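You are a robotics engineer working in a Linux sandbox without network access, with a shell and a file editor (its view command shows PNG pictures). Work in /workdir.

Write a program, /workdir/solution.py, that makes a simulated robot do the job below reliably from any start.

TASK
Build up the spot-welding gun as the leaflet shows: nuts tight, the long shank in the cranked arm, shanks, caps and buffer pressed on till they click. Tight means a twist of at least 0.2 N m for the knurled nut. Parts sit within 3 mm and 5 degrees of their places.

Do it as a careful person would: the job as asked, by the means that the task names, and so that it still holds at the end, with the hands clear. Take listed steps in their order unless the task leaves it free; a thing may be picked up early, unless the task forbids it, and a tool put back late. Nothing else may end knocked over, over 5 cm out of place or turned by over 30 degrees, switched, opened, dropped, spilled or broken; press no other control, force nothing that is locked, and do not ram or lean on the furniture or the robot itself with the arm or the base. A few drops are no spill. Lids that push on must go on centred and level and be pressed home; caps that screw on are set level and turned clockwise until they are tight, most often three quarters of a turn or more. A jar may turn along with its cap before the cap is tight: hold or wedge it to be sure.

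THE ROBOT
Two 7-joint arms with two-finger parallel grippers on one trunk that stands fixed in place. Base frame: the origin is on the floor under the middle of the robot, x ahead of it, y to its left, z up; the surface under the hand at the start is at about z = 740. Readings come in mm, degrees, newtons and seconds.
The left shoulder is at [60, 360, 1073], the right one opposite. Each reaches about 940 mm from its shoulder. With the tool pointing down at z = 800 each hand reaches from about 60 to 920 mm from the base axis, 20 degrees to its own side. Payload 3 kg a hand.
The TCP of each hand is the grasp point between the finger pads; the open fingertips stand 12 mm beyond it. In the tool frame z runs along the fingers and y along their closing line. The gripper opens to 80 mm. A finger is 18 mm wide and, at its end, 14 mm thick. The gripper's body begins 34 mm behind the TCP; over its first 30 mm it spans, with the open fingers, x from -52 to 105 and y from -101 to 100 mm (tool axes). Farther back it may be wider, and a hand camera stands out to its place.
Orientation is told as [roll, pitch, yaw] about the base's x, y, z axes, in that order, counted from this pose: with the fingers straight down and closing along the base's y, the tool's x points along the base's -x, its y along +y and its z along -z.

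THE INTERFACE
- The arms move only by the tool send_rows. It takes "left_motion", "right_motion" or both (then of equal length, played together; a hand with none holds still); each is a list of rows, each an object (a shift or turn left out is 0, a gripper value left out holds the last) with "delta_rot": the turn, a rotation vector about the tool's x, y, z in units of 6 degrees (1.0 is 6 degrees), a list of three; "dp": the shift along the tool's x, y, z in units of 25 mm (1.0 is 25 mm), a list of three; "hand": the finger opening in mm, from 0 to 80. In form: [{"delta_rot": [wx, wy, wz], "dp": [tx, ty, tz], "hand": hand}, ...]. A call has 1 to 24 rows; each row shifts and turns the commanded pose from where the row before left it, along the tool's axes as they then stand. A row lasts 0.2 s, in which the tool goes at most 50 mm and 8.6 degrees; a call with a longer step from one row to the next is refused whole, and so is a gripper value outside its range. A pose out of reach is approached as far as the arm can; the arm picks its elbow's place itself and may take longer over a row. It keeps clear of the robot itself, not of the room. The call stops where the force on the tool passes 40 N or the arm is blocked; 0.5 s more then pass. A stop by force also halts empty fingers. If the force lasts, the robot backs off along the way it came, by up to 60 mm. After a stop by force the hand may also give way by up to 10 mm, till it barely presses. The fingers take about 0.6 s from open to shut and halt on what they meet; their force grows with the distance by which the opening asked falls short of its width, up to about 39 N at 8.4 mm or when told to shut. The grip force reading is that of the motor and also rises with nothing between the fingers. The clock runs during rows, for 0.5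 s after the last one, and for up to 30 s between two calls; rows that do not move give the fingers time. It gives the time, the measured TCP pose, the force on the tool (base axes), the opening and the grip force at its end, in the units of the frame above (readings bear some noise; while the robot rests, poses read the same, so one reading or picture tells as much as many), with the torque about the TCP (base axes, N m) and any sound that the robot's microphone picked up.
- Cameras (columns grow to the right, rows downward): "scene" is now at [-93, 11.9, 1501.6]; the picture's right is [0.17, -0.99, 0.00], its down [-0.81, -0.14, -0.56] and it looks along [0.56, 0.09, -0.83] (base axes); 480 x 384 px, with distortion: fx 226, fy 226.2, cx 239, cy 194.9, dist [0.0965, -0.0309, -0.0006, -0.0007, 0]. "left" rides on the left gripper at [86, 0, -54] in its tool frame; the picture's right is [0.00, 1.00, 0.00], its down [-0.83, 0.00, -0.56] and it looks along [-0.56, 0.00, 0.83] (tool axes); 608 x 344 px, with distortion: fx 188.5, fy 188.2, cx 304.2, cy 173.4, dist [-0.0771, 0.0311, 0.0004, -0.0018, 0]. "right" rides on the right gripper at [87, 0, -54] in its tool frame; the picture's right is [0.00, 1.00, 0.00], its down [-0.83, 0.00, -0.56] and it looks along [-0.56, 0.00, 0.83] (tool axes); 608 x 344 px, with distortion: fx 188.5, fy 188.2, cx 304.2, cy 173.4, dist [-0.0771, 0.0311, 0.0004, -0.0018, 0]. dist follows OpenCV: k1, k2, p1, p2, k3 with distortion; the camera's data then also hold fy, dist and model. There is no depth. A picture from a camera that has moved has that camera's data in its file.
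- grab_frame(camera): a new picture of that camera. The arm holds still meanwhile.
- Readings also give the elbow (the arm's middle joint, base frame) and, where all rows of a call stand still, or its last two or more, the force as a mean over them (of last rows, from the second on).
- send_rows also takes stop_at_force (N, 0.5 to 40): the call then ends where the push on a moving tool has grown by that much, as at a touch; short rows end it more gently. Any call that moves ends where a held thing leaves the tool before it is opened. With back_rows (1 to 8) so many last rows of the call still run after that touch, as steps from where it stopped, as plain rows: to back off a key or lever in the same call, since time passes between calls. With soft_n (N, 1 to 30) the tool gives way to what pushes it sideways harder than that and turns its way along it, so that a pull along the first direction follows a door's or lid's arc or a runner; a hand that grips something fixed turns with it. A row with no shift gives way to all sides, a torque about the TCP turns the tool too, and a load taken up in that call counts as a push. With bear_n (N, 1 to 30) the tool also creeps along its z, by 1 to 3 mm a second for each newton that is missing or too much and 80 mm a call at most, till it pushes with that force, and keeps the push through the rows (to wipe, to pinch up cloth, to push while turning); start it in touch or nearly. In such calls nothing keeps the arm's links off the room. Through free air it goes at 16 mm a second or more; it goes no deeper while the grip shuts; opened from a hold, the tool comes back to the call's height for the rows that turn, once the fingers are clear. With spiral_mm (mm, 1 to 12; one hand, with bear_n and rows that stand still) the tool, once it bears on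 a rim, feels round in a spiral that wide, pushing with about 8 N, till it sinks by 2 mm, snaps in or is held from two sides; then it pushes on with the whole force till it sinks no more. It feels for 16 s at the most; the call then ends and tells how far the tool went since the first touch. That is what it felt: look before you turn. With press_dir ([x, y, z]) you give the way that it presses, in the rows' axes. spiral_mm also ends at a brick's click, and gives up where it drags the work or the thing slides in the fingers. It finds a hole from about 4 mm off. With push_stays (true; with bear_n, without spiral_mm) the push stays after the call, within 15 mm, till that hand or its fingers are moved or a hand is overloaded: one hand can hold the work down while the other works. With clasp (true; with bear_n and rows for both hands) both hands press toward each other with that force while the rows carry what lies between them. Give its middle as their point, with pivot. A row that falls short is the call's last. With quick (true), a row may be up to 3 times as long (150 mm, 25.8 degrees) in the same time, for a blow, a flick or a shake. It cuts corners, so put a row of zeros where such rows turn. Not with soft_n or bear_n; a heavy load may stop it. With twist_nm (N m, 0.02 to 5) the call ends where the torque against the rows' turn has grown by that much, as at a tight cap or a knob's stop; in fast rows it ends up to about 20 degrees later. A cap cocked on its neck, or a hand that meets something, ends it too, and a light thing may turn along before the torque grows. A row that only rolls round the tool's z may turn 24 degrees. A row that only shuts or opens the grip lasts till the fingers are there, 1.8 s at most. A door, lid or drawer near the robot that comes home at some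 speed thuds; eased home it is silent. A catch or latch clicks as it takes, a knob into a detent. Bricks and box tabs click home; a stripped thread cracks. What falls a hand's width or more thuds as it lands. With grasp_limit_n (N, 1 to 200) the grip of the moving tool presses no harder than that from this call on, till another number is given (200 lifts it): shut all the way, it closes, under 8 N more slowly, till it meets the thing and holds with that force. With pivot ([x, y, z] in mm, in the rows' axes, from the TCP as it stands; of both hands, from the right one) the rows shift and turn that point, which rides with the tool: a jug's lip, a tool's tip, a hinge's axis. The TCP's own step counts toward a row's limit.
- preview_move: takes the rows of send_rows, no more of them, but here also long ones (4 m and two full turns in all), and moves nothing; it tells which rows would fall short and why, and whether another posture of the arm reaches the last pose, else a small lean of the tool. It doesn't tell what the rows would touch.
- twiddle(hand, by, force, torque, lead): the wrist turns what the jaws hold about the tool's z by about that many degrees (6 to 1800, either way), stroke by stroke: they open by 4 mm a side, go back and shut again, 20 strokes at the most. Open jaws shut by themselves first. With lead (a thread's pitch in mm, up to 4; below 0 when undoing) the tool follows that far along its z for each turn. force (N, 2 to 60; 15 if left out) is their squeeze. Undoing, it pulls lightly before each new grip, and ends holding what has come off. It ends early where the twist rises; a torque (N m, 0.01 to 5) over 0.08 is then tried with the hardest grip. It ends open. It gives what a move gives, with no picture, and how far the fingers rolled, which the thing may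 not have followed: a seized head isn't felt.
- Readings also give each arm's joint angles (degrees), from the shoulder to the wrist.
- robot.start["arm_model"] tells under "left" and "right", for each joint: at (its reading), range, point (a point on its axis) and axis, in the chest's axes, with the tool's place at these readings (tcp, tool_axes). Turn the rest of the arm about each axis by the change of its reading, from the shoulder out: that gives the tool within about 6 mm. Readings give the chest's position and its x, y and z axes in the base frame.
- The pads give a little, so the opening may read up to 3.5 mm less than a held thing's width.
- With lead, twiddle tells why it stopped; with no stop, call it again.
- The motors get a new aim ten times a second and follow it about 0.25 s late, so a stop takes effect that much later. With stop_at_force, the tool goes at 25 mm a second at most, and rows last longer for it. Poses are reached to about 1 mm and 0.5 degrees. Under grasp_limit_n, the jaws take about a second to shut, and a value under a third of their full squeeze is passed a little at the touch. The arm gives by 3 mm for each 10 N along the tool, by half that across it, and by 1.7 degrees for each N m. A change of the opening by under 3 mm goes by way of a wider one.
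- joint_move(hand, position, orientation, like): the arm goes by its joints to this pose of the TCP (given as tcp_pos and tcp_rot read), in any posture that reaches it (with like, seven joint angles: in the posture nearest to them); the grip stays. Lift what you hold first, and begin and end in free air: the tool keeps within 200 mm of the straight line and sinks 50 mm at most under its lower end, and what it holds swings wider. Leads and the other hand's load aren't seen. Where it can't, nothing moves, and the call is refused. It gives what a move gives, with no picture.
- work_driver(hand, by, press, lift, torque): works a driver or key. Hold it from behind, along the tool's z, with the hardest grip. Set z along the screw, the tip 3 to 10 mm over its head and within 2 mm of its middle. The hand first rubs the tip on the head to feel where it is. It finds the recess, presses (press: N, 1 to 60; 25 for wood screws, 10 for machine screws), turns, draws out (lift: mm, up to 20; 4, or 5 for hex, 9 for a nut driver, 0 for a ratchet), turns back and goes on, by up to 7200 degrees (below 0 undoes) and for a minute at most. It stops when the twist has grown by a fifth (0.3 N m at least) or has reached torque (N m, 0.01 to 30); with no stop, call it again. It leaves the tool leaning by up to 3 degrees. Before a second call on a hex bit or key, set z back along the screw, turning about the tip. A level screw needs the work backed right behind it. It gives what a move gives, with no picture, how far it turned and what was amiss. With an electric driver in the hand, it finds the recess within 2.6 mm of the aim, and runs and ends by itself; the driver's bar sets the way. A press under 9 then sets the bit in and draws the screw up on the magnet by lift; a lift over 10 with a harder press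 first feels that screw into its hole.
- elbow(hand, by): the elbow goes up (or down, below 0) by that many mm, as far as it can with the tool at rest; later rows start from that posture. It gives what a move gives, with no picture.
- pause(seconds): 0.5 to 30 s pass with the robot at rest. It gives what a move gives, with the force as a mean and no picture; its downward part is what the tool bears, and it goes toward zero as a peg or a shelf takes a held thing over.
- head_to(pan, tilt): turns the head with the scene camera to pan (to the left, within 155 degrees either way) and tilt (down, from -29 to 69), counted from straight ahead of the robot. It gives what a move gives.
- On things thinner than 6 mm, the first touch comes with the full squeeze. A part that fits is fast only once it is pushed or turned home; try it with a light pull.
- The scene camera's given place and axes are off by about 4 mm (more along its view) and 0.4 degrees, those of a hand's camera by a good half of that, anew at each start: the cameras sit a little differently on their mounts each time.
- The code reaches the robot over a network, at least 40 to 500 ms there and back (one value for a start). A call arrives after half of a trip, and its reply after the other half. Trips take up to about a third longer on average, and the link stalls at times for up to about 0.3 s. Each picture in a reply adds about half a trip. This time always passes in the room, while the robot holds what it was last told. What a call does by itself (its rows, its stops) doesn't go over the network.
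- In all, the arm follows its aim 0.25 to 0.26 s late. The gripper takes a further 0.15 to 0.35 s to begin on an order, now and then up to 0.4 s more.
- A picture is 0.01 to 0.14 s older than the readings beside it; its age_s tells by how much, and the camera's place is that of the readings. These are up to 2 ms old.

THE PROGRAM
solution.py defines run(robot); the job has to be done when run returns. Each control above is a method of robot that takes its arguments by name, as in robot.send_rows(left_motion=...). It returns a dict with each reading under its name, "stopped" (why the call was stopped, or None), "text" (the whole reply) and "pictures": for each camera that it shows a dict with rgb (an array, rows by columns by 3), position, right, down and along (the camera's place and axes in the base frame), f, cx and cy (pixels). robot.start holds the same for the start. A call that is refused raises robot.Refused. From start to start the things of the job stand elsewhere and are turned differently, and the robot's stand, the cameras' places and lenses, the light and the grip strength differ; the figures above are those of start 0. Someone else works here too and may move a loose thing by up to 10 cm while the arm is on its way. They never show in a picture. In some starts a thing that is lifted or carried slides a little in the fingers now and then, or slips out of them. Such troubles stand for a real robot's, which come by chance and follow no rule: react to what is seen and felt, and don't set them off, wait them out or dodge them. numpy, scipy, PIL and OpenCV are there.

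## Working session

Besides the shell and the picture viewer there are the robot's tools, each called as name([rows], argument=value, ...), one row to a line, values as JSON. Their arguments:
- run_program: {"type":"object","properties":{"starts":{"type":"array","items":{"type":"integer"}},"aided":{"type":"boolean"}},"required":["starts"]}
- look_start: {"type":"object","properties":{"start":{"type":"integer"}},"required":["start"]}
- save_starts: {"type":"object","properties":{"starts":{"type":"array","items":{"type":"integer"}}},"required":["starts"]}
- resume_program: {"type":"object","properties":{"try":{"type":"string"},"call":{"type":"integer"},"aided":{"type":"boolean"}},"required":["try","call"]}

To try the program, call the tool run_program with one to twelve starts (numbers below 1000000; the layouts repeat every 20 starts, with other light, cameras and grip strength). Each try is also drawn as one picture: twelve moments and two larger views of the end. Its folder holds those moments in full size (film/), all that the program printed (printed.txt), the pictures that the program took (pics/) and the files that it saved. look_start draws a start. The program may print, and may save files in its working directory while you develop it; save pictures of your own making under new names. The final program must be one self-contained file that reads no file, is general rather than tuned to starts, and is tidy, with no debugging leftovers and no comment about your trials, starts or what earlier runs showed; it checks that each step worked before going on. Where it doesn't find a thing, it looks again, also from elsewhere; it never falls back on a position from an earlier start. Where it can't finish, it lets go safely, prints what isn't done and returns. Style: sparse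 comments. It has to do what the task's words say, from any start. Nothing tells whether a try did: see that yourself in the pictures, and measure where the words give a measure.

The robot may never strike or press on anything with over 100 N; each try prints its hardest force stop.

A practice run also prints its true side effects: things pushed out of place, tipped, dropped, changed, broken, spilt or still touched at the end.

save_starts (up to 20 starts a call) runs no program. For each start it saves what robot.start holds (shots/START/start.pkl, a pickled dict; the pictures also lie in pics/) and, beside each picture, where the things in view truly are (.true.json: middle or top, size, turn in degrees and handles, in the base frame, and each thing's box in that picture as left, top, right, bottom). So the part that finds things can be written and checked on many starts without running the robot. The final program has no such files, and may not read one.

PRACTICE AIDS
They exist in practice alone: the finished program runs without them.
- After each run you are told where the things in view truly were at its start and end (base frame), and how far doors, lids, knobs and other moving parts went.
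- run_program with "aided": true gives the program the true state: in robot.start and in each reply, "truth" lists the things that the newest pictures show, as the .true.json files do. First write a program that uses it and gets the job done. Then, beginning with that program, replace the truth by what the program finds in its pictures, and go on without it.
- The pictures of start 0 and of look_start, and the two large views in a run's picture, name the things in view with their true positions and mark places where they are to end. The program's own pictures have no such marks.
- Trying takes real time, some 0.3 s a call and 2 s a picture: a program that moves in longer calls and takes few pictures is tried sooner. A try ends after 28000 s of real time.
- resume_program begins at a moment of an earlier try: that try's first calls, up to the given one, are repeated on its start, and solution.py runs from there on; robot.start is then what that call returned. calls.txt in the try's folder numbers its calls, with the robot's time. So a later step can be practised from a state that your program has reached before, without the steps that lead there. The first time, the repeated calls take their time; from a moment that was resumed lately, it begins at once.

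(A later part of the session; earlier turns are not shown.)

```bash
cd /workdir && cat src/m_job.py src/n_hands.py src/k_steps.py
```

```text
# ---------------------------------------------------------------- getting about and keeping track

# Points of the gun frame to look at: x, y, z, the camera's distance and its swing round the point.
CALIBRATION_LOOKS = {
    'left': [(-20, -40, 35, 250, 0), (-20, -60, 35, 165, 60), (20, -20, 35, 190, -65), (-60, 0, 35, 175, 170)],
    'right': [(120, -40, 35, 250, 0), (60, -70, 35, 170, -55), (180, 0, 35, 200, 70), (300, 0, 35, 170, -170)],
}
SURVEY_LOOKS = {
    'left': [(-230, 90, 0, 230, 0), (-450, 80, 0, 240, 0), (-470, -150, 0, 240, 0), (-250, -150, 0, 230, 0), (-40, -210, 0, 230, 0)],
    'right': [(240, 150, 0, 220, 0), (450, 130, 0, 230, 0), (480, -80, 0, 230, 0), (330, -60, 0, 190, 0), (430, -270, 0, 230, 0),
              (260, -230, 0, 220, 0), (100, -190, 0, 220, 0)],
}


class Unfinished(Exception):
    pass


class Station:
    """The two arms, and what they have seen of the bench."""

    def __init__(self, robot):
        self.robot, self.sounds = robot, []
        self.arms = [Arm(robot, name, self.sounds) for name in ('left', 'right')]
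        self.bench = None
        self.sides = itertools.cycle((0, 30, -30))

    @property
    def clicks(self):
        return self.sounds.count('snap') - self.sounds.count('pop')

    def park(self, arm):
        goal = tool_pose((310, 540 * arm.side, 1040), -10 * arm.side)
        if not arm.parked:
            arm.parked = self.go(arm, goal) if self.bench else arm.send(eased(arm.arc(arm.aim, goal), 42))

    def travel(self, arm, goal, gap=None):
        """Takes the arm to the goal, with the other out of the way. Without a gap the fingers stay as they are."""
        self.park(self.arms[arm is self.arms[0]])
        arm.parked = False
        return self.go(arm, goal, gap)

    def go(self, arm, goal, gap=None):
        for failed in (False, True):
            rise, onward = route(self.bench, arm, goal, max(arm.gap, gap or 0))
            if not arm.send(rise):
                break
            if arm.elbow_sag > 65 and not arm.lost_load:
                arm.raise_elbow()
            if failed or abs(arm.joints[2]) > 80 or abs(arm.joints[4]) > 100:
                self.unwind(arm)
                onward = sum(route(self.bench, arm, goal, max(arm.gap, gap or 0)), [])
            if not arm.lost_load and arm.send(onward, gap):
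                return apart(arm.aim, goal) < 3 or arm.line(goal)
            if arm.lost_load:
                return False
        arm.mishaps.append(goal)
        return False

    def unwind(self, arm):
        """Takes the arm high up and, by its joints, into its usual posture."""
        arm.line(at_height(arm.aim, 1120))
        if arm.pose[2, 3] > 1060 and not arm.lost_load:
            with contextlib.suppress(self.robot.Refused):
                arm.call('joint_move', position=[340, 540 * arm.side, 1120], orientation=[0, 0, -10 * arm.side],
                         like=[-33 * arm.side, -35, 0, 145, 0, 70, -43 * arm.side])
            arm.raise_elbow()

    def look_at(self, arm, point, distance, swing=0):
        pose = vantage(self.bench, arm, point, distance, swing)[1]
        return [arm.look()] if pose is not None and self.travel(arm, pose, 80) else []

    def tour(self, arm, looks, extra_swing=0):
        return [view for *point, distance, swing in looks
                for view in self.look_at(arm, apply(self.bench.gun, point), distance, swing + extra_swing)]

    def look_round(self, point, distance, swings):
        def cost(arm):
            return vantage(self.bench, arm, point, distance)[0] + arm.parked / 2 + norm(point - arm.shoulder) / 300

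        for arm in sorted(self.arms, key=cost):
            views = [view for swing in swings for view in self.look_at(arm, point, distance, swing)]
            if views:
                break
        return views

    def survey(self):
        for arm in self.arms:
            self.park(arm)
        scene = View(self.robot.grab_frame(camera='scene')['pictures']['scene'])
        scene.balance = bench_colour([scene])
        self.bench = Bench(*find_fixtures([scene]))
        bench, views = self.bench, []
        for arm in self.arms[::-1]:
            own = self.tour(arm, CALIBRATION_LOOKS[arm.name] + SURVEY_LOOKS[arm.name])
            arm.balance = bench_colour(own)
            for view in own:
                view.balance = arm.balance
            if not views:
                bench.gun, bench.tray = closer_pose(own, GUN_PROBES, bench.gun), closer_pose(own, TRAY_PROBES, bench.tray)
            _, gun, tray = calibrate(own, bench.gun, bench.tray)
            arm.mount, gun, tray = calibrate(own, best_of_neighbours(own[:4], GUN, gun), tray, (4, 3, 2, 1.5, 1.5))
            if views:
                arm.rebase(bench.gun[:3, 3] - gun[:3, 3], own)
            else:
                bench.gun, bench.tray = gun, tray
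            views += own
        bench.leaflet = fit(views, LEAFLET, closer_pose(views, LEAFLET_PROBES, bench.leaflet), (9, 9, 0, 0, 0, 3), (8, 5, 3, 2),
                            [(GUN, bench.gun)])
        bench.outline = bench_outline(views)
        bench.parts = identify(bench, views, KIT, bench.gun[:3, 3], 800)

    def missing(self):
        return list((collections.Counter(KIT) - collections.Counter(p.name for p in self.bench.parts)).elements())

    def review(self, views, centre, reach, sure):
        """Forgets the loose parts that are no longer where they were, and looks for all that are missing."""
        bench = self.bench
        loose, bench.parts = bench.loose(), [p for p in bench.parts if p.step]
        for view in views:
            view.expect(bench.things())
        for part in loose:
            near = [v for v in nearest_views(views, part.centre, 3) if norm(v.eye - part.centre) < 280]
            if len(near) < 2 or refined(near, part.name, part.pose, 3)[1] > 0.3:
                bench.parts.append(part)
        if self.missing():
            for part in identify(bench, views, self.missing(), centre, reach, True, sure):
                part.just_found = part.strayed = True
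                bench.parts.append(part)

    def search(self, name, point):
        """Looks for a missing part round the point, then ever wider."""
        count, side = self.missing().count(name), next(self.sides)
        views = self.look_round(point, 170, (side, side + 75, side - 75))
        for host in self.bench.parts:
            if host.step and host.name == 'cranked arm' and norm(host.centre - point) < 200:
                self.register(views, host.name)
        self.review(views, point, 130, 0.5)
        if self.missing().count(name) == count:
            for angle in range(0, 360, 72):
                views += self.look_round(point + 110 * across(angle + side), 190, (angle / 2 - 72,))
            self.review(views, point, 240, 0.5)
        for swing in (0, 70):
            if self.missing().count(name) == count:
                for arm in self.arms:
                    views += self.tour(arm, SURVEY_LOOKS[arm.name] + CALIBRATION_LOOKS[arm.name][1:], swing)
                self.review(views, self.bench.gun[:3, 3], 800, 0)

    def find_again(self, part):
        self.bench.parts.remove(part)
        self.search(part.name, np.r_[part.centre[:2], min(part.centre[2], BENCH_LEVEL + 35)])

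    def glance(self, arm, without=None):
        return arm.look().expect(self.bench.things(without))

    def register(self, views, name):
        """Measures how the fitted arm of that name lies now."""
        if name != 'gun':
            host = self.bench.fitted(name)
            for view in views:
                view.expect(self.bench.things(host))
            poses = [fit(views, host.shape, host.pose @ turn(Z, a), (0.5, 0.3, 0, 0, 0, 1.7), (7, 5, 3, 2, 1.5), about=host.pose)
                     for a in (0, -1.7, 1.7, -3.4, 3.4)]
            pose = max(poses, key=lambda T: match(views, host.shape, T))
            if edge_score(views, host.shape, pose)[1] > 100:
                self.bench.move_host(host, pose)


# ---------------------------------------------------------------- taking, sliding and setting down

HOVER = 45
# How freely a held part rolls, tips and swivels in the fingers.
WOBBLES = {'shunt': (5, 4, 5), 'cranked arm': (1.5, 3, 6)}


def gone_by(part, pose):
    return norm(apply(pose, part.shape.points) - apply(part.pose, part.shape.points)).max()


def approach(station, arm, part, tool, gap):
    """Goes over a loose part and looks at it. Gives the tool's pose as corrected by the look, or None."""
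    if not station.travel(arm, shift(0, 0, HOVER) @ tool, gap):
        arm.mishaps.append(tool)
        return None
    pose, quality = refined([station.glance(arm, part)], part.name, part.pose, 3)
    trusted, part.just_found = part.just_found, False
    if quality > 0.4 and gone_by(part, pose) < 6:
        pose = between(part.pose, pose, 0.35 if gone_by(part, pose) < 2.2 else 1)
        tool, part.pose = pose @ inv(part.pose) @ tool, pose
    elif not trusted:
        return station.find_again(part)
    return tool


def come_down(arm, tool, height=18):
    """Lowers the hand to the pose, true to the readings over the last stretch, and tells whether nothing was in the way."""
    over = shift(0, 0, height) @ tool
    if arm.feel(over[:3, 3] - arm.aim[:3, 3], 6, 5) > 3:
        return False
    arm.settle(over, 0.7)
    return arm.feel(tool[:3, 3] - arm.pose[:3, 3], 5) < 3


def weighs_too_much(arm):
    """Whether something else has come up with a small part."""
    if arm.load.part.name not in ROUND or arm.force[2] > -1.8:
        return False
    arm.inch()
    return arm.force[2] < -2.2


def take(station, grip):
    arm, part = grip.arm, grip.part
    tool = approach(station, arm, part, grip.tool, grip.opening)
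    if tool is None:
        return False
    if come_down(arm, tool):
        arm.grip(0)
        if -4.5 < arm.gap - grip.width < 3.5:
            view = station.glance(arm, part)
            off = inv(view.tool) @ tool
            pose = view.tool @ shift(off[0, 3], 0, off[2, 3]) @ turn(Y, rotvec(off)[1]) @ grip.held
            spread = (0.3, 1, 1.5, 0, 0, 0) if part.name in ROUND else (1.5, 1.5, 0.3, 0, 0, 3)
            seen = fit([view], part.shape, pose, spread, (4, 2.5, 1.5, 1.5), about=pose @ shift(part.shape.centre))
            grip.quality = match([view], part.shape, seen)
            part.pose = seen if grip.quality > 0.25 else pose
            grip.held, arm.load = inv(view.tool) @ part.pose, grip
            if arm.feel(10 * Z, 16, 5) < 3 and not weighs_too_much(arm):
                return True
            arm.feel(tool[:3, 3] - arm.pose[:3, 3], 5)
            arm.load = None
        arm.grip(grip.opening)
    arm.mishaps.append(tool)
    station.bench.empty_grabs.append(part.centre)
    arm.nudge(HOVER * Z)
    station.find_again(part)
    return False


def let_go(arm, room=7):
    grip, arm.load = arm.load, None
    grip.part.pose = arm.pose @ grip.held
    arm.grip(grip.width + room)
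    arm.nudge(35 * Z)


def still_held(station, arm):
    """If the part has slipped out of the fingers, looks for it below."""
    if not arm.lost_load:
        return True
    part, arm.load = arm.load.part, None
    part.pose = arm.pose @ shift(-part.shape.centre)
    station.find_again(part)
    return False


def check_hold(station, view, grip):
    """Measures how the part sits in the fingers now. Gives the quality of that, as a share of the best so far."""
    part, small = grip.part, grip.part.name in ROUND
    view.expect(station.bench.things(part))
    part.pose = view.tool @ grip.held
    pinch = at(*apply(view.tool, (0, 0, 7)), heading(view.tool[:3, 1]) - 90)
    roll, tip, swivel = (0, 2 * (part.name not in ELECTRODE), 0) if small else WOBBLES.get(part.name, (1.5, 4, 1.5))
    in_sight = len(seen_edges(view, part.shape, part.pose))

    def tried(slide, angle):
        return shift(0, 0, -slide) @ pinch @ turn(Z if swivel > tip else Y, angle) @ inv(pinch) @ part.pose

    def fitted(slide, angle):
        pose = fit([view], part.shape, tried(slide, angle), (0.5, 0.5, 2.5, roll, tip, swivel), (5, 3, 2, 1.5, 1.5), about=pinch)
        score, count = edge_score([view], part.shape, pose)
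        score = score * min(count / (in_sight + 1), 1) - gone_by(part, pose) / 70 if small else match([view], part.shape, pose)
        return score - slide / 300 - min(abs(angle), 20) / 400, pose

    quality, pose = max((fitted(0, angle) for angle in ((0, 2, -2, 4, -4, 6, -6) if swivel > tip else (0,))), key=lambda o: o[0])
    if quality < 0.8 * grip.quality:
        guesses = itertools.product((0, 3, 6, 10), (0,) if not tip else range(-24, 25, 8) if small else range(-56, 57, 4))
        painted = paint_scorer([view], part.shape, part.pose, 25 if small else 200)
        guesses = sorted(guesses, key=lambda g: -painted(tried(*g)))
        quality, pose = max([(quality, pose)] + [fitted(*g) for g in guesses[:8] + [(3, 0), (6, 0)]], key=lambda o: o[0])
    share = quality / max(grip.quality, 0.01)
    if share > 0.45 and (not small or gone_by(part, pose) > 1.5):
        part.pose, grip.held, grip.quality = pose, inv(view.tool) @ pose, max(quality, grip.quality)
    return share


def set_down(station, arm, target):
    """Puts the held part on a free spot, the right way up if it can, and looks how it came to lie."""
    grip, bench = arm.load, station.bench
    part = grip.part
    cost, pose, rest = best_set_down(bench, station.arms, grip, grip.held, target,
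                                     lambda: min(onward_cost(bench, station.arms, part, target), 40))
    if pose is None:
        pose = rest = anywhere(bench, station.arms, grip)
    arrived = station.travel(arm, shift(0, 0, 22) @ pose @ inv(grip.held))
    if still_held(station, arm):
        arm.feel(-25 * Z if arrived else (BENCH_LEVEL - arm.pose[2, 3]) * Z, 3, 2)
        girth = 2 * norm(part.shape.points[:, :2]).max() if part.name in ROUND else 0
        let_go(arm, 12 + max(girth - grip.width, 0))
        station.find_again(part)


def slide(arm, move, pressing):
    """Goes along the bench, keeping up a light push if it is pressing. Gives the way that it made."""
    arm.tare()
    touched = not pressing or arm.press(-11 * Z, 4)
    start, count = arm.pose[:3, 3], int(norm(move) / 15) + 1
    for _ in range(count if touched else 0):
        if pressing:
            arm.inch(np.clip((arm.inch()[2] - 6) / 4, max(start[2] - 3 - arm.pose[2, 3], -1.5), 3) * Z)
        if not arm.nudge(move / count, step=4, stop_at_force=10):
            break
    made = (arm.pose[:3, 3] - start) * (1, 1, 0)
    arm.nudge(3 * Z if pressing else -2 * unit(move))
    return made


def drag(station, part, arm, tool, move, pressing):
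    """Slides a part with the shut fingers, which press on its top or push it from behind."""
    tool, start = approach(station, arm, part, tool, 2), part.centre
    if tool is not None:
        if come_down(arm, shift(0, 0, 5 * pressing) @ tool, 12):
            part.pose = shift(slide(arm, move, pressing)) @ part.pose
        arm.nudge(HOVER * Z)
        station.find_again(part)
        if any(norm(other.centre - start) < 6 for other in station.bench.loose(part.name)):
            arm.mishaps.append(tool)


# ---------------------------------------------------------------- the leaflet's steps

# The part, what it sits on, its pose there, the heights over that seat at which it has to find a hole or a stud,
# and how it is made fast.
Step = collections.namedtuple('Step', 'name host seat gates fixing', defaults=[None])
SOCKETS = {'straight arm': shift(-168.2, -3.3, 10) @ turn(X, -90), 'cranked arm': shift(-174.2, 39.3, 10) @ turn(X, 90)}
STEPS = [
    Step('straight arm', 'gun', at(-6, -100, 35), (46, 31)),
    Step('clamp plate', 'gun', at(-6, -100, 55), (26, 11)),
    Step('nut', 'gun', at(-6, -100, 65), (16,), 'screw'),
    Step('buffer', 'gun', at(*PEG, 34.5), (13,), 'click'),
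    Step('washer', 'gun', at(0, 0, 30), (56, 41)),
    Step('sleeve', 'gun', at(64, 0, 30), (56, 41)),
    Step('cranked arm', 'gun', at(0, 0, 35), (51, 36)),
    Step('large bush', 'gun', at(0, 0, 35), (51, 36, 20)),
    Step('small bush', 'cranked arm', at(*LINK, 10), (10,)),
    Step('pin', 'cranked arm', at(*LINK, -4), (28, 13.3)),
    Step('side plate', 'gun', at(32, 0, 60), (26, 11)),
    Step('nut', 'gun', at(0, 0, 70), (16,), 'screw'),
    Step('nut', 'gun', at(64, 0, 70), (16,), 'screw'),
    Step('shunt', 'cranked arm', at(38, -54, 20), (20,)),
    Step('nut', 'gun', at(38, -54, 59.2), (16,), 'screw'),
    Step('nut', 'cranked arm', at(*CRANK_STUD, 24.2), (16,), 'screw'),
    Step('short shank', 'straight arm', SOCKETS['straight arm'], (15.3,), 'click'),
    Step('long shank', 'cranked arm', SOCKETS['cranked arm'], (15.3,), 'click'),
    Step('cap', 'straight arm', SOCKETS['straight arm'] @ shift(0, 0, 29.6), (7.5,), 'click'),
    Step('cap', 'cranked arm', SOCKETS['cranked arm'] @ shift(0, 0, 42.9), (7.5,), 'click'),
]
KIT = [step.name for step in STEPS]
MOUNTING = {step.name: step for step in STEPS}
ELECTRODE = {'short shank', 'long shank', 'cap'}


def choose(bench, arms, parts, target):
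    """What to do next to bring one of the parts to the target: ('fit' or 'relay', grip), ('drag', part, ...) or None."""
    best = np.inf, None
    options = {part: grips(bench, arms, part) for part in parts}
    for part in sorted(parts, key=lambda p: -p.pose[2, 2] * 500 + norm(p.centre - target[:3, 3])):
        cost, grip = plan_direct(bench, part, options[part], target, best[0] - 0.5)
        best = least(best, (cost, ('fit', grip)))
    for part in parts:
        if best[0] > 5:
            options[part] = with_eased(bench, part, options[part])
            cost, grip = plan_direct(bench, part, options[part], target, best[0])
            best = least(best, (cost, ('fit', grip)))
        if best[0] > 9:
            cost, grip = plan_relay(bench, arms, part, options[part], target)
            best = least(best, (cost + 4, ('relay', grip)))
        if best[0] > 9 and grip_cost(bench, arms, part) > 6:
            cost, *drag = plan_drag(bench, arms, part)
            best = least(best, (cost + 6 + 11 * (part.name in ROUND), ('drag', part, *drag)))
    return best
```

```bash
cd /workdir && cat src/d_arm.py src/f_move.py src/b_model.py
```

```text
# ---------------------------------------------------------------- the arms

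DOWN = turn(Y, 180)
FULL_GRIP = 200
CAMERA = np.array([86.0, 0, -54])
SIGHT = np.array([-0.37, 0, 0.93])


def tool_pose(position, yaw=0, pitch=0, roll=0):
    return shift(position) @ turn(Z, yaw) @ turn(X, roll) @ turn(Y, pitch) @ DOWN


@functools.cache
def hand_shape(gap):
    return Shape(finger_solids(gap) + HAND_BODY[:1])


@functools.cache
def hand_bulk(gap):
    return Bulk([(s, np.eye(4)) for s in (finger_solids(gap) if gap is not None else []) + HAND_BODY])


def eased(pose, step):
    """Poses along a way, slow at both ends and at most a step or 8 degrees apart."""
    probe = [pose(t) for t in np.linspace(0, 1, 9)]
    steps = [inv(a) @ b for a, b in zip(probe, probe[1:])]
    n = int(8 * max(max(norm(s[:3, 3]) / step, norm(rotvec(s)) / 8) for s in steps)) + 1
    shares = np.cumsum([0.5] + [1] * (n - 1) + [0.5]) / n if n > 1 else [1]
    return [pose(t) for t in shares]


def straight(A, B, step):
    return eased(lambda t: between(A, B, t), step)


class Arm:
    def __init__(self, robot, name, sounds):
        self.robot, self.name, self.sounds = robot, name, sounds
        self.side = 1 if name == 'left' else -1
        self.shoulder = np.array(robot.start['chest position']) + (60, 360 * self.side, 0)
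        self.mount, self.bias = np.eye(4), np.zeros(3)
        self.offsets = []
        self.balance = None
        self.parked = False
        self.load = None
        self.mishaps = []
        self.note(robot.start)
        self.aim, self.rest = self.pose, self.force

    def note(self, reply):
        self.reply = reply
        self.pose = shift(reply[self.name + '_tcp_pos'] + self.bias)
        self.pose[:3, :3] = Rotation.from_euler('xyz', reply[self.name + '_tcp_rot'], degrees=True).as_matrix() @ DOWN[:3, :3]
        self.gap = reply[self.name + '_finger_gap']
        self.force = np.array(reply[self.name + '_force'])
        self.joints = np.array(reply[self.name + '_joint angles'])
        self.sounds += re.findall('snap|pop', str(reply.get('heard')))
        return reply

    @property
    def lost_load(self):
        return self.load is not None and self.gap < self.load.width - 5

    @property
    def elbow_sag(self):
        """How far the elbow has swung out of the upright plane through shoulder and wrist."""
        normal = unit(np.cross(Z, apply(self.pose, -207 * Z) - self.shoulder))
        return abs((self.reply[self.name + '_elbow'] - self.shoulder) @ normal)

    def rebase(self, offset, views):
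        """Shifts this arm's readings, so that both arms agree on where things are."""
        self.bias = self.bias + offset
        self.aim, self.pose = shift(offset) @ self.aim, shift(offset) @ self.pose
        for view in views:
            view.T, view.tool = shift(offset) @ view.T, shift(offset) @ view.tool
            view.masks = [(shape, view.tool) for shape, _ in view.masks]

    def call(self, control, **arguments):
        self.note(getattr(self.robot, control)(hand=self.name, **arguments))
        self.aim = self.pose
        return self.reply

    def raise_elbow(self):
        with contextlib.suppress(self.robot.Refused):
            self.call('elbow', by=200)

    def posture(self, T):
        """With the elbow up: the wrist's distance from the shoulder, its level part, and the hand's bend and roll."""
        ahead, side, axis = T[:3, :3].T
        flange = T[:3, 3] - 207 * axis - self.shoulder
        forearm, rounds = flange * (1, 1, 0), []
        for _ in range(3):
            back = forearm @ axis * axis - forearm
            back /= math.hypot(*back, 1e-6)
            x, y, z = (flange + 88 * back).tolist()
            distance, level = math.hypot(x, y, z), math.hypot(x, y, 1e-6)
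            d = min(max(distance, 70), 719)
            dip = math.acos((d * d + 392.8 ** 2 - 326.6 ** 2) / (2 * d * 392.8)) + 0.211 - math.atan2(z, level)
            forearm = np.array([math.cos(dip) * x / level, math.cos(dip) * y / level, -math.sin(dip)])
            rounds.append((level, math.degrees(-forearm @ back)))
        return distance, *rounds[0], wrap(math.degrees(math.atan2(side @ back, ahead @ back)) + 45 * self.side) - 45 * self.side

    def strain(self, T):
        """0 for an easy pose, up to 1 at the limits of the arm; above 1 it is out of reach."""
        distance, level, bend, roll = self.posture(T)
        return max(0, (distance - 622) / 93, (290 - level) / 72, (8 - bend) / 22, (abs(roll + 45 * self.side) - 110) / 38)

    def awkwardness(self, T):
        """A cost for a rolled wrist, and for poses like those in which something went wrong before."""
        alike = sum(norm(T[:3, 3] - M[:3, 3]) < 20 and np.trace(T[:3, :3].T @ M[:3, :3]) > 2.8 for M in self.mishaps)
        return 0.3 * (self.posture(T)[3] / 90) ** 2 + 3 * alike

    def polar(self, T):
        """Radius and heading from the shoulder, and the hand's yaw, counted so that the wrist can follow it."""
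        d = T[:3, 3] - self.shoulder
        yaw = heading(T[:3, 1]) - 90
        return np.array([norm(d[:2]), heading(d), heading(d) + wrap(yaw - heading(d) + 45 * self.side) - 45 * self.side])

    def arc(self, A, B, inward=0):
        """The tool's poses on a swing about the shoulder, as a function of the share of the way."""
        a, b = self.polar(A), self.polar(B)
        A0, B0 = turn(Z, -a[2]) @ A, turn(Z, -b[2]) @ B

        def pose(t):
            radius, bearing, yaw = a + t * (b - a) - (inward * np.sin(np.pi * t), 0, 0)
            T = turn(Z, yaw) @ between(A0, B0, t)
            T[:2, 3] = apply(turn(Z, bearing), radius * X)[:2] + self.shoulder[:2]
            return T
        return pose

    def send(self, path, gap=None, **options):
        """Plays one row for each tool pose of the path, and tells whether the hand followed to the end."""
        for i in range(0, len(path), 24):
            rows = []
            for T in path[i:i + 24]:
                step = inv(self.aim) @ T
                rows.append({'dp': (step[:3, 3] / 25).round(5).tolist(), 'delta_rot': (rotvec(step) / 6).round(5).tolist()})
                if gap is not None:
                    rows[-1]['hand'] = float(np.clip(gap, 0, 80))
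                self.aim = T
            self.note(self.robot.send_rows(**{self.name + '_motion': rows}, **options))
            if self.reply['stopped'] or apart(self.aim, self.pose) > 16:
                self.aim = self.pose
                return False
        # Rows are relative, so the reckoned command has to be kept near the readings.
        if 'twist_nm' not in options:
            self.aim = between(self.aim, self.pose, 1 if apart(self.aim, self.pose) > 5 else 0.35)
        return True

    def line(self, goal, step=30, gap=None, **options):
        return self.send(straight(self.aim, goal, step), gap, **options)

    def nudge(self, offset, **options):
        return self.line(shift(offset) @ self.aim, **options)

    def inch(self, *offsets):
        """Makes a short step for each offset, rests, and gives the mean force at rest, less the tare."""
        path = [shift(offset) @ self.aim for offset in np.cumsum(offsets or [0 * Z], 0)]
        self.send(path + 2 * path[-1:])
        return self.force - self.rest

    def tare(self):
        self.inch()
        self.rest = self.force

    def ease(self, within=2):
        """Gives way till it hardly pushes."""
        for _ in range(6):
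            if norm(self.force - self.rest) > within:
                self.inch(np.clip(0.17 * (self.force - self.rest), -3, 3))

    def press(self, offset, force):
        """Creeps by the offset. Tells whether it met that force, or a click, on the way."""
        goal, direction, heard, push = self.pose[:3, 3] + offset, unit(offset), len(self.sounds), 0
        for _ in range(30):
            left = (goal - self.pose[:3, 3]) @ direction
            if left < 0.4:
                break
            push = -self.inch(min(left, 0.7 if push > 1.5 else 1.3) * direction) @ direction
            if push > force or self.sounds[heard:]:
                return True
        return False

    def squeeze(self, force, gap=0):
        self.send([self.aim] * 5, gap, grasp_limit_n=force)

    def feel(self, offset, force=5, pace=3):
        """Goes by the offset or up to a touch, and tells how much of the way is left. A touch has to recur to count."""
        goal = shift(offset) @ self.aim
        for _ in range(4):
            before = self.pose[:3, 3]
            if self.line(goal, pace, stop_at_force=force):
                return 0
            left = (goal[:3, 3] - self.pose[:3, 3]) @ unit(np.asarray(offset, float))
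            if left < 1.5 or norm(self.pose[:3, 3] - before) < 2:
                break
        return left

    def settle(self, goal, within=0.4, point=(0, 0, 0), axis=Z):
        """Steps on until the readings, not only the command, put the tool's point at the goal across the axis."""
        for _ in range(6):
            error, angle = apply(goal, point) - apply(self.pose, point), rotvec(goal @ inv(self.pose))
            if norm(error - 0.7 * (error @ axis) * axis) < within and norm(angle) < within:
                break
            self.line(shift(0.7 * error) @ turned_about(self.aim, apply(self.aim, point), angle, 0.7))

    def grip(self, gap):
        for _ in range(3):
            if self.send([self.aim] * 2, gap) or self.gap > gap - 2 > 0:
                break

    def look(self):
        pic = self.robot.grab_frame(camera=self.name)['pictures'][self.name]
        view = View({**pic, 'position': pic['position'] + self.bias}, self.mount)
        self.offsets.append(inv(view.given) @ self.pose)
        # The camera's place is steadier than the tool's reading, so the tool's pose is taken from it.
        offset = shift(np.median([T[:3, 3] for T in self.offsets], 0))
        offset[:3, :3] = Rotation.from_matrix([T[:3, :3] for T in self.offsets]).mean().as_matrix()
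        view.tool = view.given @ offset
        view.masks = [(hand_shape(round(self.gap) + 1), view.tool)]
        view.arm, view.balance = self, self.balance
        return view


def at_height(T, z):
    return shift(0, 0, z - T[2, 3]) @ T


def route(bench, arm, goal, gap):
    """A way up, and a way round and down to the goal, that keep the hand and its load clear of everything."""
    start, load = arm.aim, arm.load
    around = bench.obstacles(goal[:3, 3], 2000, load and load.part)
    moving = [(s, np.eye(4)) for s in finger_solids(gap) + HAND_BODY]
    moving = Bulk(moving + ([(s, load.held) for s in load.part.shape.solids] if load else []))
    best = -np.inf, None
    for height, inward in sorted(itertools.product((70, 100, 135, 170, 230, 320, 400), (0, 60, 120, -60)),
                                 key=lambda o: o[0] + 1.5 * abs(o[1])):
        A, B = (at_height(T, max(T[2, 3], BENCH_LEVEL + height)) for T in (start, goal))
        swing = eased(arm.arc(A, B, inward), 42)
        room = min(min(around.clearance(moving, T), moving.lowest(T) - BENCH_LEVEL - 15) for T in [A] + swing)
        room -= 100 * max(0, max(map(arm.strain, swing)) - max(0.9, arm.strain(start), arm.strain(goal)))
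        if room > best[0]:
            rise = straight(start, A, 30) if A[2, 3] > start[2, 3] + 1 else []
            sink = straight(B, goal, 30) if B[2, 3] > goal[2, 3] + 1 else []
            best = room, rise, swing + sink
        if room > 18:
            break
    return best[1:]


def vantage(bench, arm, point, distance, swing=0):
    """The cost and pose for a look at a point, from the shoulder's side or swung round from there."""
    wish = heading(point - arm.shoulder) + swing
    options = []
    for turned, pitch, farther in itertools.product(range(-180, 180, 30), (0, 15, 30), (0, 50)):
        T = tool_pose(point, wish + turned, pitch) @ shift(-CAMERA - (distance + farther) * SIGHT)
        options.append((2 * effort(arm, T) + abs(turned) / 60 + pitch / 20 + farther / 40, T))
    around = bench.obstacles(point, 500)
    for cost, T in sorted(options, key=lambda o: o[0]):
        if cost < np.inf and around.clearance(hand_bulk(80), T) > 20:
            eye = apply(T, CAMERA)
            if not GUN.blocks(apply(inv(bench.gun), eye), apply(inv(bench.gun), [point + 12 * Z]))[0] or point[2] > BENCH_LEVEL + 30:
                return cost, T
    return np.inf, None


# ---------------------------------------------------------------- the things on the bench
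# Gun frame: origin on the bench under the pivot post, x toward the transformer, y toward the cylinder.
# Each part goes to its place along its own -z.

STUDS = {'clamp': (-6, -100, 81), 'pivot': (0, 0, 86), 'post': (64, 0, 86), 'terminal': (38, -54, 75)}
CRANK_STUD = (-59.5, 32)
LINK = (8, 62)
FAR_LUG = (-97.7, 85.9)
PEG = (-44, 67)

GUN = Shape([
    Solid(box(-145.5, 169.5, -122, 87, 0, 9), 'steel'),
    Solid(box(-62, 165.5, -117, 83.2, 8, 20.5, 10), 'steel'),
    Solid(box(84, 161, -114, -36, 19, 72, 4), 'steel', edges=False),
    Solid(box(-40, 84.5, -113, -87.3, 19, 35), 'copper'),
    Solid(box(25, 84.5, -66.8, -41.3, 19, 55), 'copper'),
    Solid(box(-50, -34.2, -57.8, -40.2, 19, 55.3), 'white'),
    Solid(box(-135.9, -120.1, -109, -91.2, 8, 37.3), 'white'),
    Solid(box(-135.9, -120.1, 27, 44.8, 8, 37.3), 'white'),
    Solid(post(*LINK, 10.7, 35, 44.3), 'steel'),
    Solid(rod((17, 62, 39), (60, 62, 39), 4), 'steel', edges=False),
    Solid(box(59, 161, 44, 80, 19, 61), 'black', edges=False),
    *[Solid(post(x, 0, 14.7, 19, 29.8), 'steel') for x in (0, 64)],
    *[Solid(post(x, 0, 6, 29, 71), 'steel') for x in (0, 64)],
    *[Solid(post(x, y, 3.8, 31, z), 'steel', edges=False) for x, y, z in STUDS.values()],
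    *[Solid(post(x, -100, 3, 31, 66), 'steel', edges=False) for x in (-28, 16)],
    Solid(post(*PEG, 3, 19, 47.5), 'steel', edges=False),
    *[Solid(post(-133.5, y, 7, 8, 14), 'steel', edges=False) for y in (-61, -1)],
], [outline_mark([(100.8, -93.9, 72.8), (147, -93.9, 72.8), (147, -53.8, 72.8), (100.8, -53.8, 72.8)]),
    hole((*LINK, 44.3), 4.7)])

GUN_SPACE = Solid(box(-195, 170, -122, 87, 0, 90), edges=False)

CRADLES = (-72, -24, 24, 72)
TRAY = Shape([
    Solid(box(-95, 95, -94, 94, 0, 8), 'white'),
    *[Solid(box(x + dx - 1.2, x + dx + 1.2, -84, -37, 7, 11), 'steel', edges=False) for x in CRADLES for dx in (-7, 7)],
    *[Solid(post(x, y, r, 7, z), 'steel', edges=False) for x, y, r, z in
      ((-67, 66, 5.5, 20), (-67, 66, 9, 15), (0, 66, 5.5, 24), (67, 66, 5, 24), (-67, 4, 3.5, 20), (67, 4, 3, 14), (0, 4, 7, 28))],
])

LEAFLET = Shape([Solid([(x, y, z) for x in (-212, 212) for y, z in ((0, 0), (162, 263), (230, 0))])])


def bush_shape(flange, body, bore_r, height):
    return Shape([Solid(post(0, 0, flange, height - 4, height), 'copper'), Solid(post(0, 0, body, 0, height - 3), 'copper')],
                 bore(0, 0, bore_r, 0, height))


def shank_shape(body):
    return Shape([Solid(lathe((4.3, 0), (5.5, 2), (5.6, 16)), 'copper'), Solid(post(0, 0, 8, 15.3, 15.3 + body), 'copper'),
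                  Solid(lathe((5.5, 15 + body), (5.4, 21 + body), (4.3, 22.7 + body)), 'copper')])


def three_holes(height):
    return [rim for x, r in ((-22, 3.8), (0, 5), (22, 3.8)) for rim in bore(x, 0, r, 0, height)]


def shunt_shape():
    path = [(-33, 0), (-55, 0), (-70, 1.5), (-82.5, 6), (-91.5, 14.5), (-96.5, 27), (-97.7, 40), (-97.7, 53)]
    solids = [box(-23, 11.7, -10.8, 10.8, 0, 4.2, 3), box(-108.5, -86.9, 62.9, 97.6, 0, 4.2, 3),
              rod((-19, 0, 7), (-33.5, 0, 7), 7.3), rod((-97.7, 67, 7), (-97.7, 52.5, 7), 7.3)]
    for a, b in zip(np.array(path), path[1:]):
        solids.append(rod((*(a - unit(b - a)), 7), (*(b + unit(b - a)), 7), 6.7))
    return Shape([Solid(s, 'copper') for s in solids], bore(0, 0, 4.8, 0, 4.2) + bore(*FAR_LUG, 4.8, 0, 4.2))


SHAPES = {
    'straight arm': Shape([Solid(box(-32.7, 32.7, -12, 12, 0, 20, 2.5), 'copper'),
                           Solid(rod((-157, 0, 10), (-32, 0, 10), 8), 'copper'),
                           Solid(box(-180, -156.4, -12, 12, 0, 20), 'copper')],
                          three_holes(20) + [hole((-168.2, 12, 10), 6, Y)]),
    'clamp plate': Shape([Solid(box(-33, 33, -12, 12, 0, 10, 2.5), 'black')], three_holes(10)),
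    'nut': Shape([Solid(post(0, 0, 12.6, 5, 14.6), 'brass'), Solid(post(0, 0, 8, 0, 6), 'brass')], bore(0, 0, 4.9, 0, 14.6)),
    'buffer': Shape([Solid(lathe((9, 0), (9, 17), (7, 19)), 'black')], [hole((0, 0, 0), 3.6, -Z), hole((0, 0, 19), 7)]),
    'washer': Shape([Solid(post(0, 0, 17, 0, 4.8), 'copper')], bore(0, 0, 6.8, 0, 4.8)),
    'sleeve': Shape([Solid(post(0, 0, 9.8, 0, 30), 'grey')], bore(0, 0, 6.6, 0, 30)),
    'cranked arm': Shape([Solid(prism(np.vstack([circle(0, 0, 18.7), circle(-64.8, 36, 14)]), 0, 20), 'silver'),
                          Solid(prism(np.vstack([circle(0, 0, 12.4), circle(*LINK, 12.4)]), 10, 20), 'silver'),
                          Solid(rod((-163, 36, 10), (-66, 36, 10), 8), 'copper'),
                          Solid(box(-186, -162.4, 24, 48, 0, 20), 'copper'),
                          Solid(post(*CRANK_STUD, 3.8, 19, 40), 'steel')],
                         bore(0, 0, 9.6, 0, 20) + bore(*LINK, 6.5, 10, 20) + [hole((-174.2, 24, 10), 6, -Y)]),
    'large bush': bush_shape(15, 8.7, 6.4, 24),
    'small bush': bush_shape(10, 5.7, 4.5, 14),
    'pin': Shape([Solid(post(0, 0, 9, 27.5, 38), 'red'), Solid(post(0, 0, 3.9, 0, 28), 'steel')]),
    'side plate': Shape([Solid(prism(np.vstack([circle(-32, 0, 16), circle(32, 0, 16)]), 0, 9.8), 'green')],
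                        bore(-32, 0, 6.5, 0, 9.8) + bore(32, 0, 6.5, 0, 9.8)),
    'shunt': shunt_shape(),
    'short shank': shank_shape(14.6),
    'long shank': shank_shape(28),
    'cap': Shape([Solid(lathe((8, 0), (8, 13), (7.4, 16.5), (5.8, 19.7), (3, 22.3)), 'copper')], [hole((0, 0, 0), 5.8, -Z)]),
}


def finger_solids(gap):
    solids = []
    for side in (-1, 1):
        def section(half, inner, outer, z):
            return [(x, side * (gap / 2 + y), z) for x in (-half, half) for y in (inner, outer)]
        solids.append(section(9, 0, 14, 12) + section(9, 0, 15, -5))
        solids.append(section(9, 6, 15, -4) + section(10.5, 12, 27, -30) + section(10.5, 12, 27, -35))
        solids.append(section(10.5, 0, 27, -26) + section(10.5, 0, 27, -35))
    return [Solid(np.array(s, float), edges=False) for s in solids]


HAND_BODY = [Solid(s, edges=False) for s in (
    np.vstack([box(-19, 19, -90, 90, -35, -34), box(-24, 24, -103, 103, -55, -50), box(-32, 32, -103, 103, -130, -100)]),
    box(-52.5, -20, -17, 17, -78, -40),
    np.array([(x, y, z) for y in (-16, 16) for x, z in ((20, -84), (20, -106), (74, -58), (96, -45), (112, -68), (92, -86))]),
    post(0, 0, 62, -300, -125),
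)]
```

```bash
cd /workdir && grep -n "def reseat" -A48 bak/src017/p_fit.py; grep -n "def pinch" -A45 bak/src017/p_fit.py; cat hook.py; cat build.sh
```

```text
169:def reseat(station, shank):
170-    """Draws a shank a little way out, unless it is fast, and pushes it in again till it clicks."""
171-    axis, point = shank.pose[:3, 2], apply(shank.pose, (0, 0, HOLDS[shank.name][0][0][2] + 1))
172-    tools = [((pitch / 28) ** 2, tool_pose(point, heading(axis) + half, pitch) @ shift(0, 0, -8)) for half in (0, 180) for pitch in PITCHES[:7]]
173-    arm, tool, opening = best_hand(station, tools, 16, (12,), shank)
174-    if arm and station.travel(arm, shift(0, 0, 30) @ tool, opening):
175-        if come_down(arm, tool):
176-            clicks = station.clicks
177-            arm.tare()
178-            arm.squeeze(4)
179-            arm.ease(1.5)
180-            arm.squeeze(FULL_GRIP)
181-            fast = station.clicks > clicks or arm.press(4.5 * axis, 3.5)
182-            if not fast or station.clicks < clicks:
183-                arm.press(-14 * axis, 7)
184-            arm.ease()
185-            arm.grip(opening)
186-        arm.nudge(30 * Z)
187-
188-
189-def click_home(station, part, step):
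190-    """Presses till this step has brought one more click than pops; a cap may knock its shank loose."""
191-    if step.name not in ELECTRODE:
192-        for _ in range(3):
193-            if station.clicks < 1:
194-                press_down(station, part, 14)
195-        return station.clicks > 0
196-    shanks = sorted((p for p in station.bench.parts if 'shank' in p.name and (p.step or p is part)),
197-                    key=lambda p: norm(p.centre - part.centre))
198-    for attempt in range(5):
199-        if attempt:
200-            reseat(station, shanks[-1 if attempt == 3 and 'pop' in station.sounds else 0])
201-        if (station.clicks < 1 or step.host == 'cranked arm') and not pinch(station, part, step):
202-            return False
203-        if station.clicks > 0:
204-            return True
205-    return False
206-
207-
208-def swing_crank(station):
209-    """Brings the link hole over the cylinder's eye, by shutting the fingers on the arm's end where that belongs."""
210-    bench = station.bench
211-    crank, eye = bench.fitted('cranked arm'), apply(bench.gun, (*LINK, 0))
212-    for attempt in range(4):
213-        for view in station.look_round(apply(crank.pose, (-70, 35, 20)), 170, (40 * attempt,)):
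214-            station.register(view, crank.name)
215-        pivot = crank.pose[:3, 3]
216-        angle = wrap(heading(eye - pivot) - heading(apply(crank.pose, (*LINK, 0)) - pivot))
217-        if abs(angle) < 0.9:
132:def pinch(station, part, step):
133-    """Squeezes a shank or cap home against the back of its socket, so that the gun's arm bears no load, and leaves that
134-    arm in its middle place. Tells whether the part was there."""
135-    bench, host = station.bench, station.bench.fitted(step.host)
136-    back = (inv(step.seat) @ SOCKETS[step.host])[2, 3] - 8.7
137-    width = part.shape.points[:, 2].max() - back - 0.7
138-    opening = min(width + 13, 80)
139-
140-    def tools():
141-        seat = bench.seat(step)
142-        middle = apply(seat, (0, 0, back + width / 2 + 0.5))
143-        return [((pitch / 28) ** 2, tool_pose(middle, heading(seat[:3, 2]) + side, pitch) @ shift(0, 0, -6))
144-                for side in (90, -90) for pitch in PITCHES[:7]]
145-
146-    arm, tool, _ = best_hand(station, tools(), opening, (0,), part)
147-    if arm is None or not station.travel(arm, shift(0, 0, 35) @ tool, opening):
148-        return False
149-    station.register(arm.look(), step.host)
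150-    tool = min((T for _, T in tools()), key=lambda T: apart(T, tool))
151-    there = come_down(arm, tool, 20)
152-    if there:
153-        arm.tare()
154-        heard = len(arm.sounds)
155-        for force in PINCH_FORCES:
156-            arm.squeeze(force)
157-            there = arm.gap > width - 4
158-            if not there or station.clicks > 0 or 'snap' in arm.sounds[heard:]:
159-                break
160-        if there and step.host == 'cranked arm':
161-            middle = bench.seat(MOUNTING[step.host])
162-            arm.press(((middle - host.pose) @ step.seat)[:3, 3] @ tool[:3, 1] * tool[:3, 1], 3)
163-            bench.move_host(host, middle)
164-        arm.squeeze(FULL_GRIP, opening)
165-    arm.nudge(35 * Z)
166-    return there
167-
168-
169-def reseat(station, shank):
170-    """Draws a shank a little way out, unless it is fast, and pushes it in again till it clicks."""
171-    axis, point = shank.pose[:3, 2], apply(shank.pose, (0, 0, HOLDS[shank.name][0][0][2] + 1))
172-    tools = [((pitch / 28) ** 2, tool_pose(point, heading(axis) + half, pitch) @ shift(0, 0, -8)) for half in (0, 180) for pitch in PITCHES[:7]]
173-    arm, tool, opening = best_hand(station, tools, 16, (12,), shank)
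174-    if arm and station.travel(arm, shift(0, 0, 30) @ tool, opening):
175-        if come_down(arm, tool):
176-            clicks = station.clicks
177-            arm.tare()

import pickle,time,traceback,sys
np.set_printoptions(precision=1,suppress=True,linewidth=170)
LOG=open('log.txt','w'); T0=time.time(); SP=[None]; ITEMS={}; QUIET=[0]
def log(*a): print(*a,file=LOG,flush=True)
def r1(v): return str(np.round(np.asarray(v,float),1).tolist()).replace(', ',' ')
class Spy:
    def __init__(s,r): s.r=r; s.start=r.start; s.Refused=r.Refused; s.n=0; s.pics=0; s.clock=0; SP[0]=s
    def __getattr__(s,name):
        def f(**k):
            if s.clock>LIMIT[0]: raise TooLong()
            o=getattr(s.r,name)(**k); s.n+=1
            if name!='grab_frame':
                h=k.get('hand') or ('left' if 'left_motion' in k else 'right'); s.clock=o['clock']
                extra={a:str(b)[:200] for a,b in o.items() if not a.startswith(('left','right','chest','head','text','pictures','clock','stops so','truth','stopped in','arm_model')) and b}
                extra.update({a:str(b)[:200] for a,b in o.items() if a.startswith(('the left','the right')) and b})
                log(f"    [{s.n}] {h[0]} {name if name!='send_rows' else len(k[h+'_motion'])} {({a:b for a,b in k.items() if 'motion' not in a and a not in('hand','press_dir')}) or ''} t{o['clock']} {o[h+'_tcp_pos']} r{o[h+'_tcp_rot']} F{o[h+'_force']} M{o[h+'_moment']} gap {o[h+'_finger_gap']} gf {o[h+'_gripper_force']} q{[round(q) for q in o[h+'_joint angles']]} {extra or ''}".replace(', ',' '))
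            else: s.last=o['pictures'][k['camera']]; s.truth=o.get('truth') or []; s.truth=s.truth.get('things',[]) if isinstance(s.truth,dict) else s.truth
            if name=='grab_frame' and k['camera']=='scene': pickle.dump(s.last,open(f'scene{s.n}.pkl','wb'))
            return o
        return f
_look=Arm.look
def look(self):
    v=_look(self); r=self.robot; r.pics+=1; v.number=r.pics; log(f'    [{r.n}] pic {r.pics} {self.name}')
    pic=dict(r.last); pic['rgb']=cv2.imencode('.jpg',np.asarray(pic['rgb'],np.uint8),[1,97,cv2.IMWRITE_JPEG_SAMPLING_FACTOR,cv2.IMWRITE_JPEG_SAMPLING_FACTOR_444])[1]
    b=ST[0].bench
    pickle.dump(dict(truth=r.truth,pic=pic,arm=self.name,tool=v.tool,gap=self.gap,mount=self.mount,bias=self.bias.copy(),balance=self.balance,bench=state(ST[0]) if b.outline else None),open(f'p{r.pics:03d}.pkl','wb'))
    return v
Arm.look=look
ST=[None]
def state(st): return dict(gun=st.bench.gun,tray=st.bench.tray,leaflet=st.bench.leaflet,outline=st.bench.outline.points,parts=[(p.name,p.pose,0,p.step is not None) for p in st.bench.parts],arms={a.name:(a.mount,a.bias,a.balance) for a in st.arms},load={a.name:(a.load.part.name,a.load.held) for a in st.arms if a.load})
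def wrap_(owner,name,before=None,after=None,quiet=False):
    f=getattr(owner,name) if owner else globals()[name]
    def g(*a,**k):
        c=before(*a,**k) if before else None
        QUIET[0]+=quiet
        try: o=f(*a,**k)
        finally: QUIET[0]-=quiet
        if after: after(o,c,*a,**k)
        return o
    if owner: setattr(owner,name,g)
    else: globals()[name]=g
def desc(g): return '%s%d/%d y%d'%(g.arm.name[0].upper(),np.degrees(np.arcsin(g.tool[2,0])),np.degrees(np.arcsin(g.tool[2,1])),heading(g.tool[:3,1])-90)
def tru(name,T):
    c=apply(T,SHAPES[name].centre); w=name.split()
    ts=[t for t in getattr(SP[0],'truth',[]) if 'centre' in t and all(x in t['name'].split() for x in w)]
    if not ts: return ''
    t=min(ts,key=lambda t:norm(t['centre']-c)); return ' <T%s t%d%s>'%(r1(t['centre']-c),t.get('tilt',0),'' if name in ROUND else ' y%.0f'%wrap(t['yaw']-heading(T[:3,0]),180))
def pd(p): return '%s %s t%d'%(p.name,r1(p.centre),angle_between(p.pose[:3,2],Z))+tru(p.name,p.pose)
def keep(views,name,T):
    for v in views: ITEMS.setdefault(v.number,[]).append((name,T,v.T))
    pickle.dump(ITEMS,open('items.pkl','wb'))
def _sv(o,c,st): pickle.dump(state(st),open('survey.pkl','wb')); log('SURVEY gun',r1(st.bench.gun[:3,3]),'missing',st.missing(),'cpu',round(time.process_time()))
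wrap_(Station,'survey',lambda st:ST.__setitem__(0,st),_sv,True)
wrap_(None,'build',lambda st,s:log(f'STEP {[x is s for x in STEPS].index(True)} {s.name} t{SP[0].clock} pic{SP[0].pics}'))
wrap_(None,'choose',lambda *a:time.process_time(),lambda o,c,*a:a[2] and log(' choose %.1f'%o[0],o[1] and o[1][0],o[1] and (desc(o[1][1])+' '+pd(o[1][1].part) if o[1][0]!='drag' else '%s %s %s '%(o[1][2].name,r1(o[1][4][:2]),o[1][5])+pd(o[1][1])),'%.0fs'%(time.process_time()-c)))
def _rf(o,c,views,name,T,doubt):
    if not QUIET[0]: keep(views,name,o[0]); log('  %s p%d q%.2f off'%(sys._getframe(2).f_code.co_name,views[0].number,o[1]),r1(apply(o[0],SHAPES[name].centre)-apply(T,SHAPES[name].centre)),'%.1f'%rotvec(o[0]@inv(T))[2],tru(name,o[0]))
wrap_(None,'refined',None,_rf)
wrap_(Station,'review',lambda st,*a:list(st.bench.parts),lambda o,c,st,views,*a:log(' !review',len(views),'last p%d'%(views[-1].number if views else 0),'forgot',[pd(p) for p in c if p not in st.bench.parts],'found',[pd(p) for p in st.bench.parts if p not in c],'missing',st.missing()),True)
wrap_(Station,'search',lambda st,n,p:log(' !search',n,r1(p)))
wrap_(Station,'travel',None,lambda o,c,st,a,g,*x:o or log(' !travel failed',a.name,r1(g[:3,3]),r1(a.pose[:3,3]),a.reply['stopped']))
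def _rg(o,c,st,vs,name):
    if name!='gun' and vs:
        v=vs[-1]; hp=st.bench.fitted(name).pose; h=inv(st.bench.gun)@hp; keep([v],name,hp)
        log('  register p%d'%v.number,'host %s %.1f'%(r1(h[:3,3]),heading(h[:3,0])),tru(name,hp))
wrap_(Station,'register',None,_rg)
wrap_(Station,'unwind',lambda st,a:log(' !unwind',a.name,r1(a.joints)))
def _ch(o,c,st,v,g):
    d=inv(c)@g.held; keep([v],g.part.name,v.tool@g.held); m=norm(apply(g.held,g.part.shape.centre)-apply(c,g.part.shape.centre))
    log(' !hold' if o<.45 or m>2.5 else '  hold','p%d'%v.number,'%.2f/%.2f'%(o,g.quality),r1(apply(g.held,g.part.shape.centre)-apply(c,g.part.shape.centre)),r1(rotvec(g.held@inv(c))),tru(g.part.name,v.tool@g.held))
wrap_(None,'check_hold',lambda st,v,g:g.held,_ch)
wrap_(None,'take',None,lambda o,c,st,g:log('  take gap %.1f/%.1f q%.2f'%(g.arm.gap,g.width,g.quality),tru(g.part.name,g.part.pose)) if o else log(' !take failed'))
wrap_(None,'bring',None,lambda o,c,st,a,s:o[0] is None and log(' !bring failed gap',a.gap))
def _po(o,c,a,s,pose,drop,firm):
    e=(inv(pose)@a.pose@a.load.held)[:3,3]
    log('  push' if o and not PECK else ' !push' if o else ' !push failed','calls',SP[0].n-c,'at',r1(e),'drop',drop,'misses',' '.join(PECK),a.sounds,'pitch %.0f'%angle_between(a.pose[:3,2],-Z)); PECK.clear(); POSE[0]=None
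PECK=[]; POSE=[None]
def _pb(a,s,pose,*x): POSE[0]=pose; return SP[0].n
wrap_(None,'push_on',_pb,_po)
wrap_(None,'next_spot',None,lambda o,c,centre,m:PECK.append(r1(m[-1])))
def _in(o,c,a,*offs):
    if POSE[0] is not None and a.load: log('    . at',r1((inv(POSE[0])@a.pose@a.load.held)[:3,3]),'F',r1(o@POSE[0][:3,:3]),a.sounds or '')
REST=[0]
wrap_(Arm,'inch',None,_in)
def _hs(o,c,views,shape,seat,top):
    name=next(n for n in SHAPES if SHAPES[n] is shape)
    if not QUIET[0]: keep(views,name,o[1]); log('  seen' if len(views)==1 else ' !seen',[v.number for v in views],'h%.1f q%.2f'%((inv(seat)@o[1])[2,3],o[0]),tru(name,seat))
wrap_(None,'height_seen',None,_hs)
wrap_(None,'lies_true',lambda *a:SP[0].n,lambda o,c,st,a,s,p:log(' !not true' if not o else '  true',r1((inv(st.bench.seat(s))@a.load.part.pose)[:3,3])) if not o or swings_away(s) else 0)
wrap_(None,'press_down',None,lambda o,c,st,p,f:log(' !press',p.name,st.sounds))
GAPS=[]
wrap_(Arm,'squeeze',None,lambda o,c,a,f,*x:GAPS.append('%d:%.1f%s'%(f,a.gap,a.reply.get('heard') and '*' or '')))
wrap_(None,'pinch',lambda *a:GAPS.clear(),lambda o,c,st,p,s:log('  pinch' if o else ' !pinch failed',' '.join(GAPS),st.sounds))
wrap_(None,'lift_tip',None,lambda o,c,a,s,b,h:GAPS.append('^%.1f%s'%(h,a.reply.get('heard') and '*' or '')))
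wrap_(None,'hub_error',None,lambda o,c,st,v:log('  hub p%d'%v.number,r1((inv(o[0])@st.bench.fitted('cranked arm').pose)[:2,3]),'%.1f'%heading((inv(o[0])@st.bench.fitted('cranked arm').pose)[:3,0])))
wrap_(None,'weighs_too_much',None,lambda o,c,a:o and log(' !heavy',a.force))
LIMIT=[3000]
class TooLong(Exception): pass
wrap_(None,'slide',None,lambda o,c,a,m,p:log('  slid',r1(o),'of',r1(m)))
wrap_(None,'check_pin',lambda st:log('STEP 20 check'))
wrap_(Arm,'raise_elbow',lambda a:log('  elbow sag %.0f'%a.elbow_sag))
wrap_(None,'swing_crank',lambda st:SP[0].n,lambda o,c,st:log('  swing calls',SP[0].n-c))
wrap_(None,'make_fast',None,lambda o,c,st,a,p,s:log('  fast' if o else ' !not fast',st.sounds))
TURN=[]
def _rt(o,c,a,yaw,pace=23,**k):
    if k: TURN.append('%d%s'%(c-a.polar(a.pose)[2],('' if o else '*')+('' if pace>3 else '#%.2f'%a.reply[a.name+'_moment'][2])))
wrap_(None,'roll_to',lambda a,*x,**k:a.polar(a.aim)[2],_rt)
wrap_(None,'tighten',lambda *a:TURN.clear(),lambda o,c,*a:log('  tighten' if o else ' !tighten failed',o and o.name,sum(int(t.split('*')[0].split('#')[0]) for t in TURN),' '.join(TURN[-4:]),len(TURN)))
wrap_(None,'set_down',lambda *a:log(' !set_down'))
_run=run
def run(robot):
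    r=Spy(robot)
    try: _run(r)
    except TooLong: log(' !TOO LONG'); print('too long')
    except Exception: log(traceback.format_exc()); print(traceback.format_exc()[-600:])
    log(*s)
cat src/[a-y]_*.py > solution.py; [ "$1" = final ] || cat hook.py $1 >> solution.py; python -m py_compile solution.py && wc -l solution.py
```

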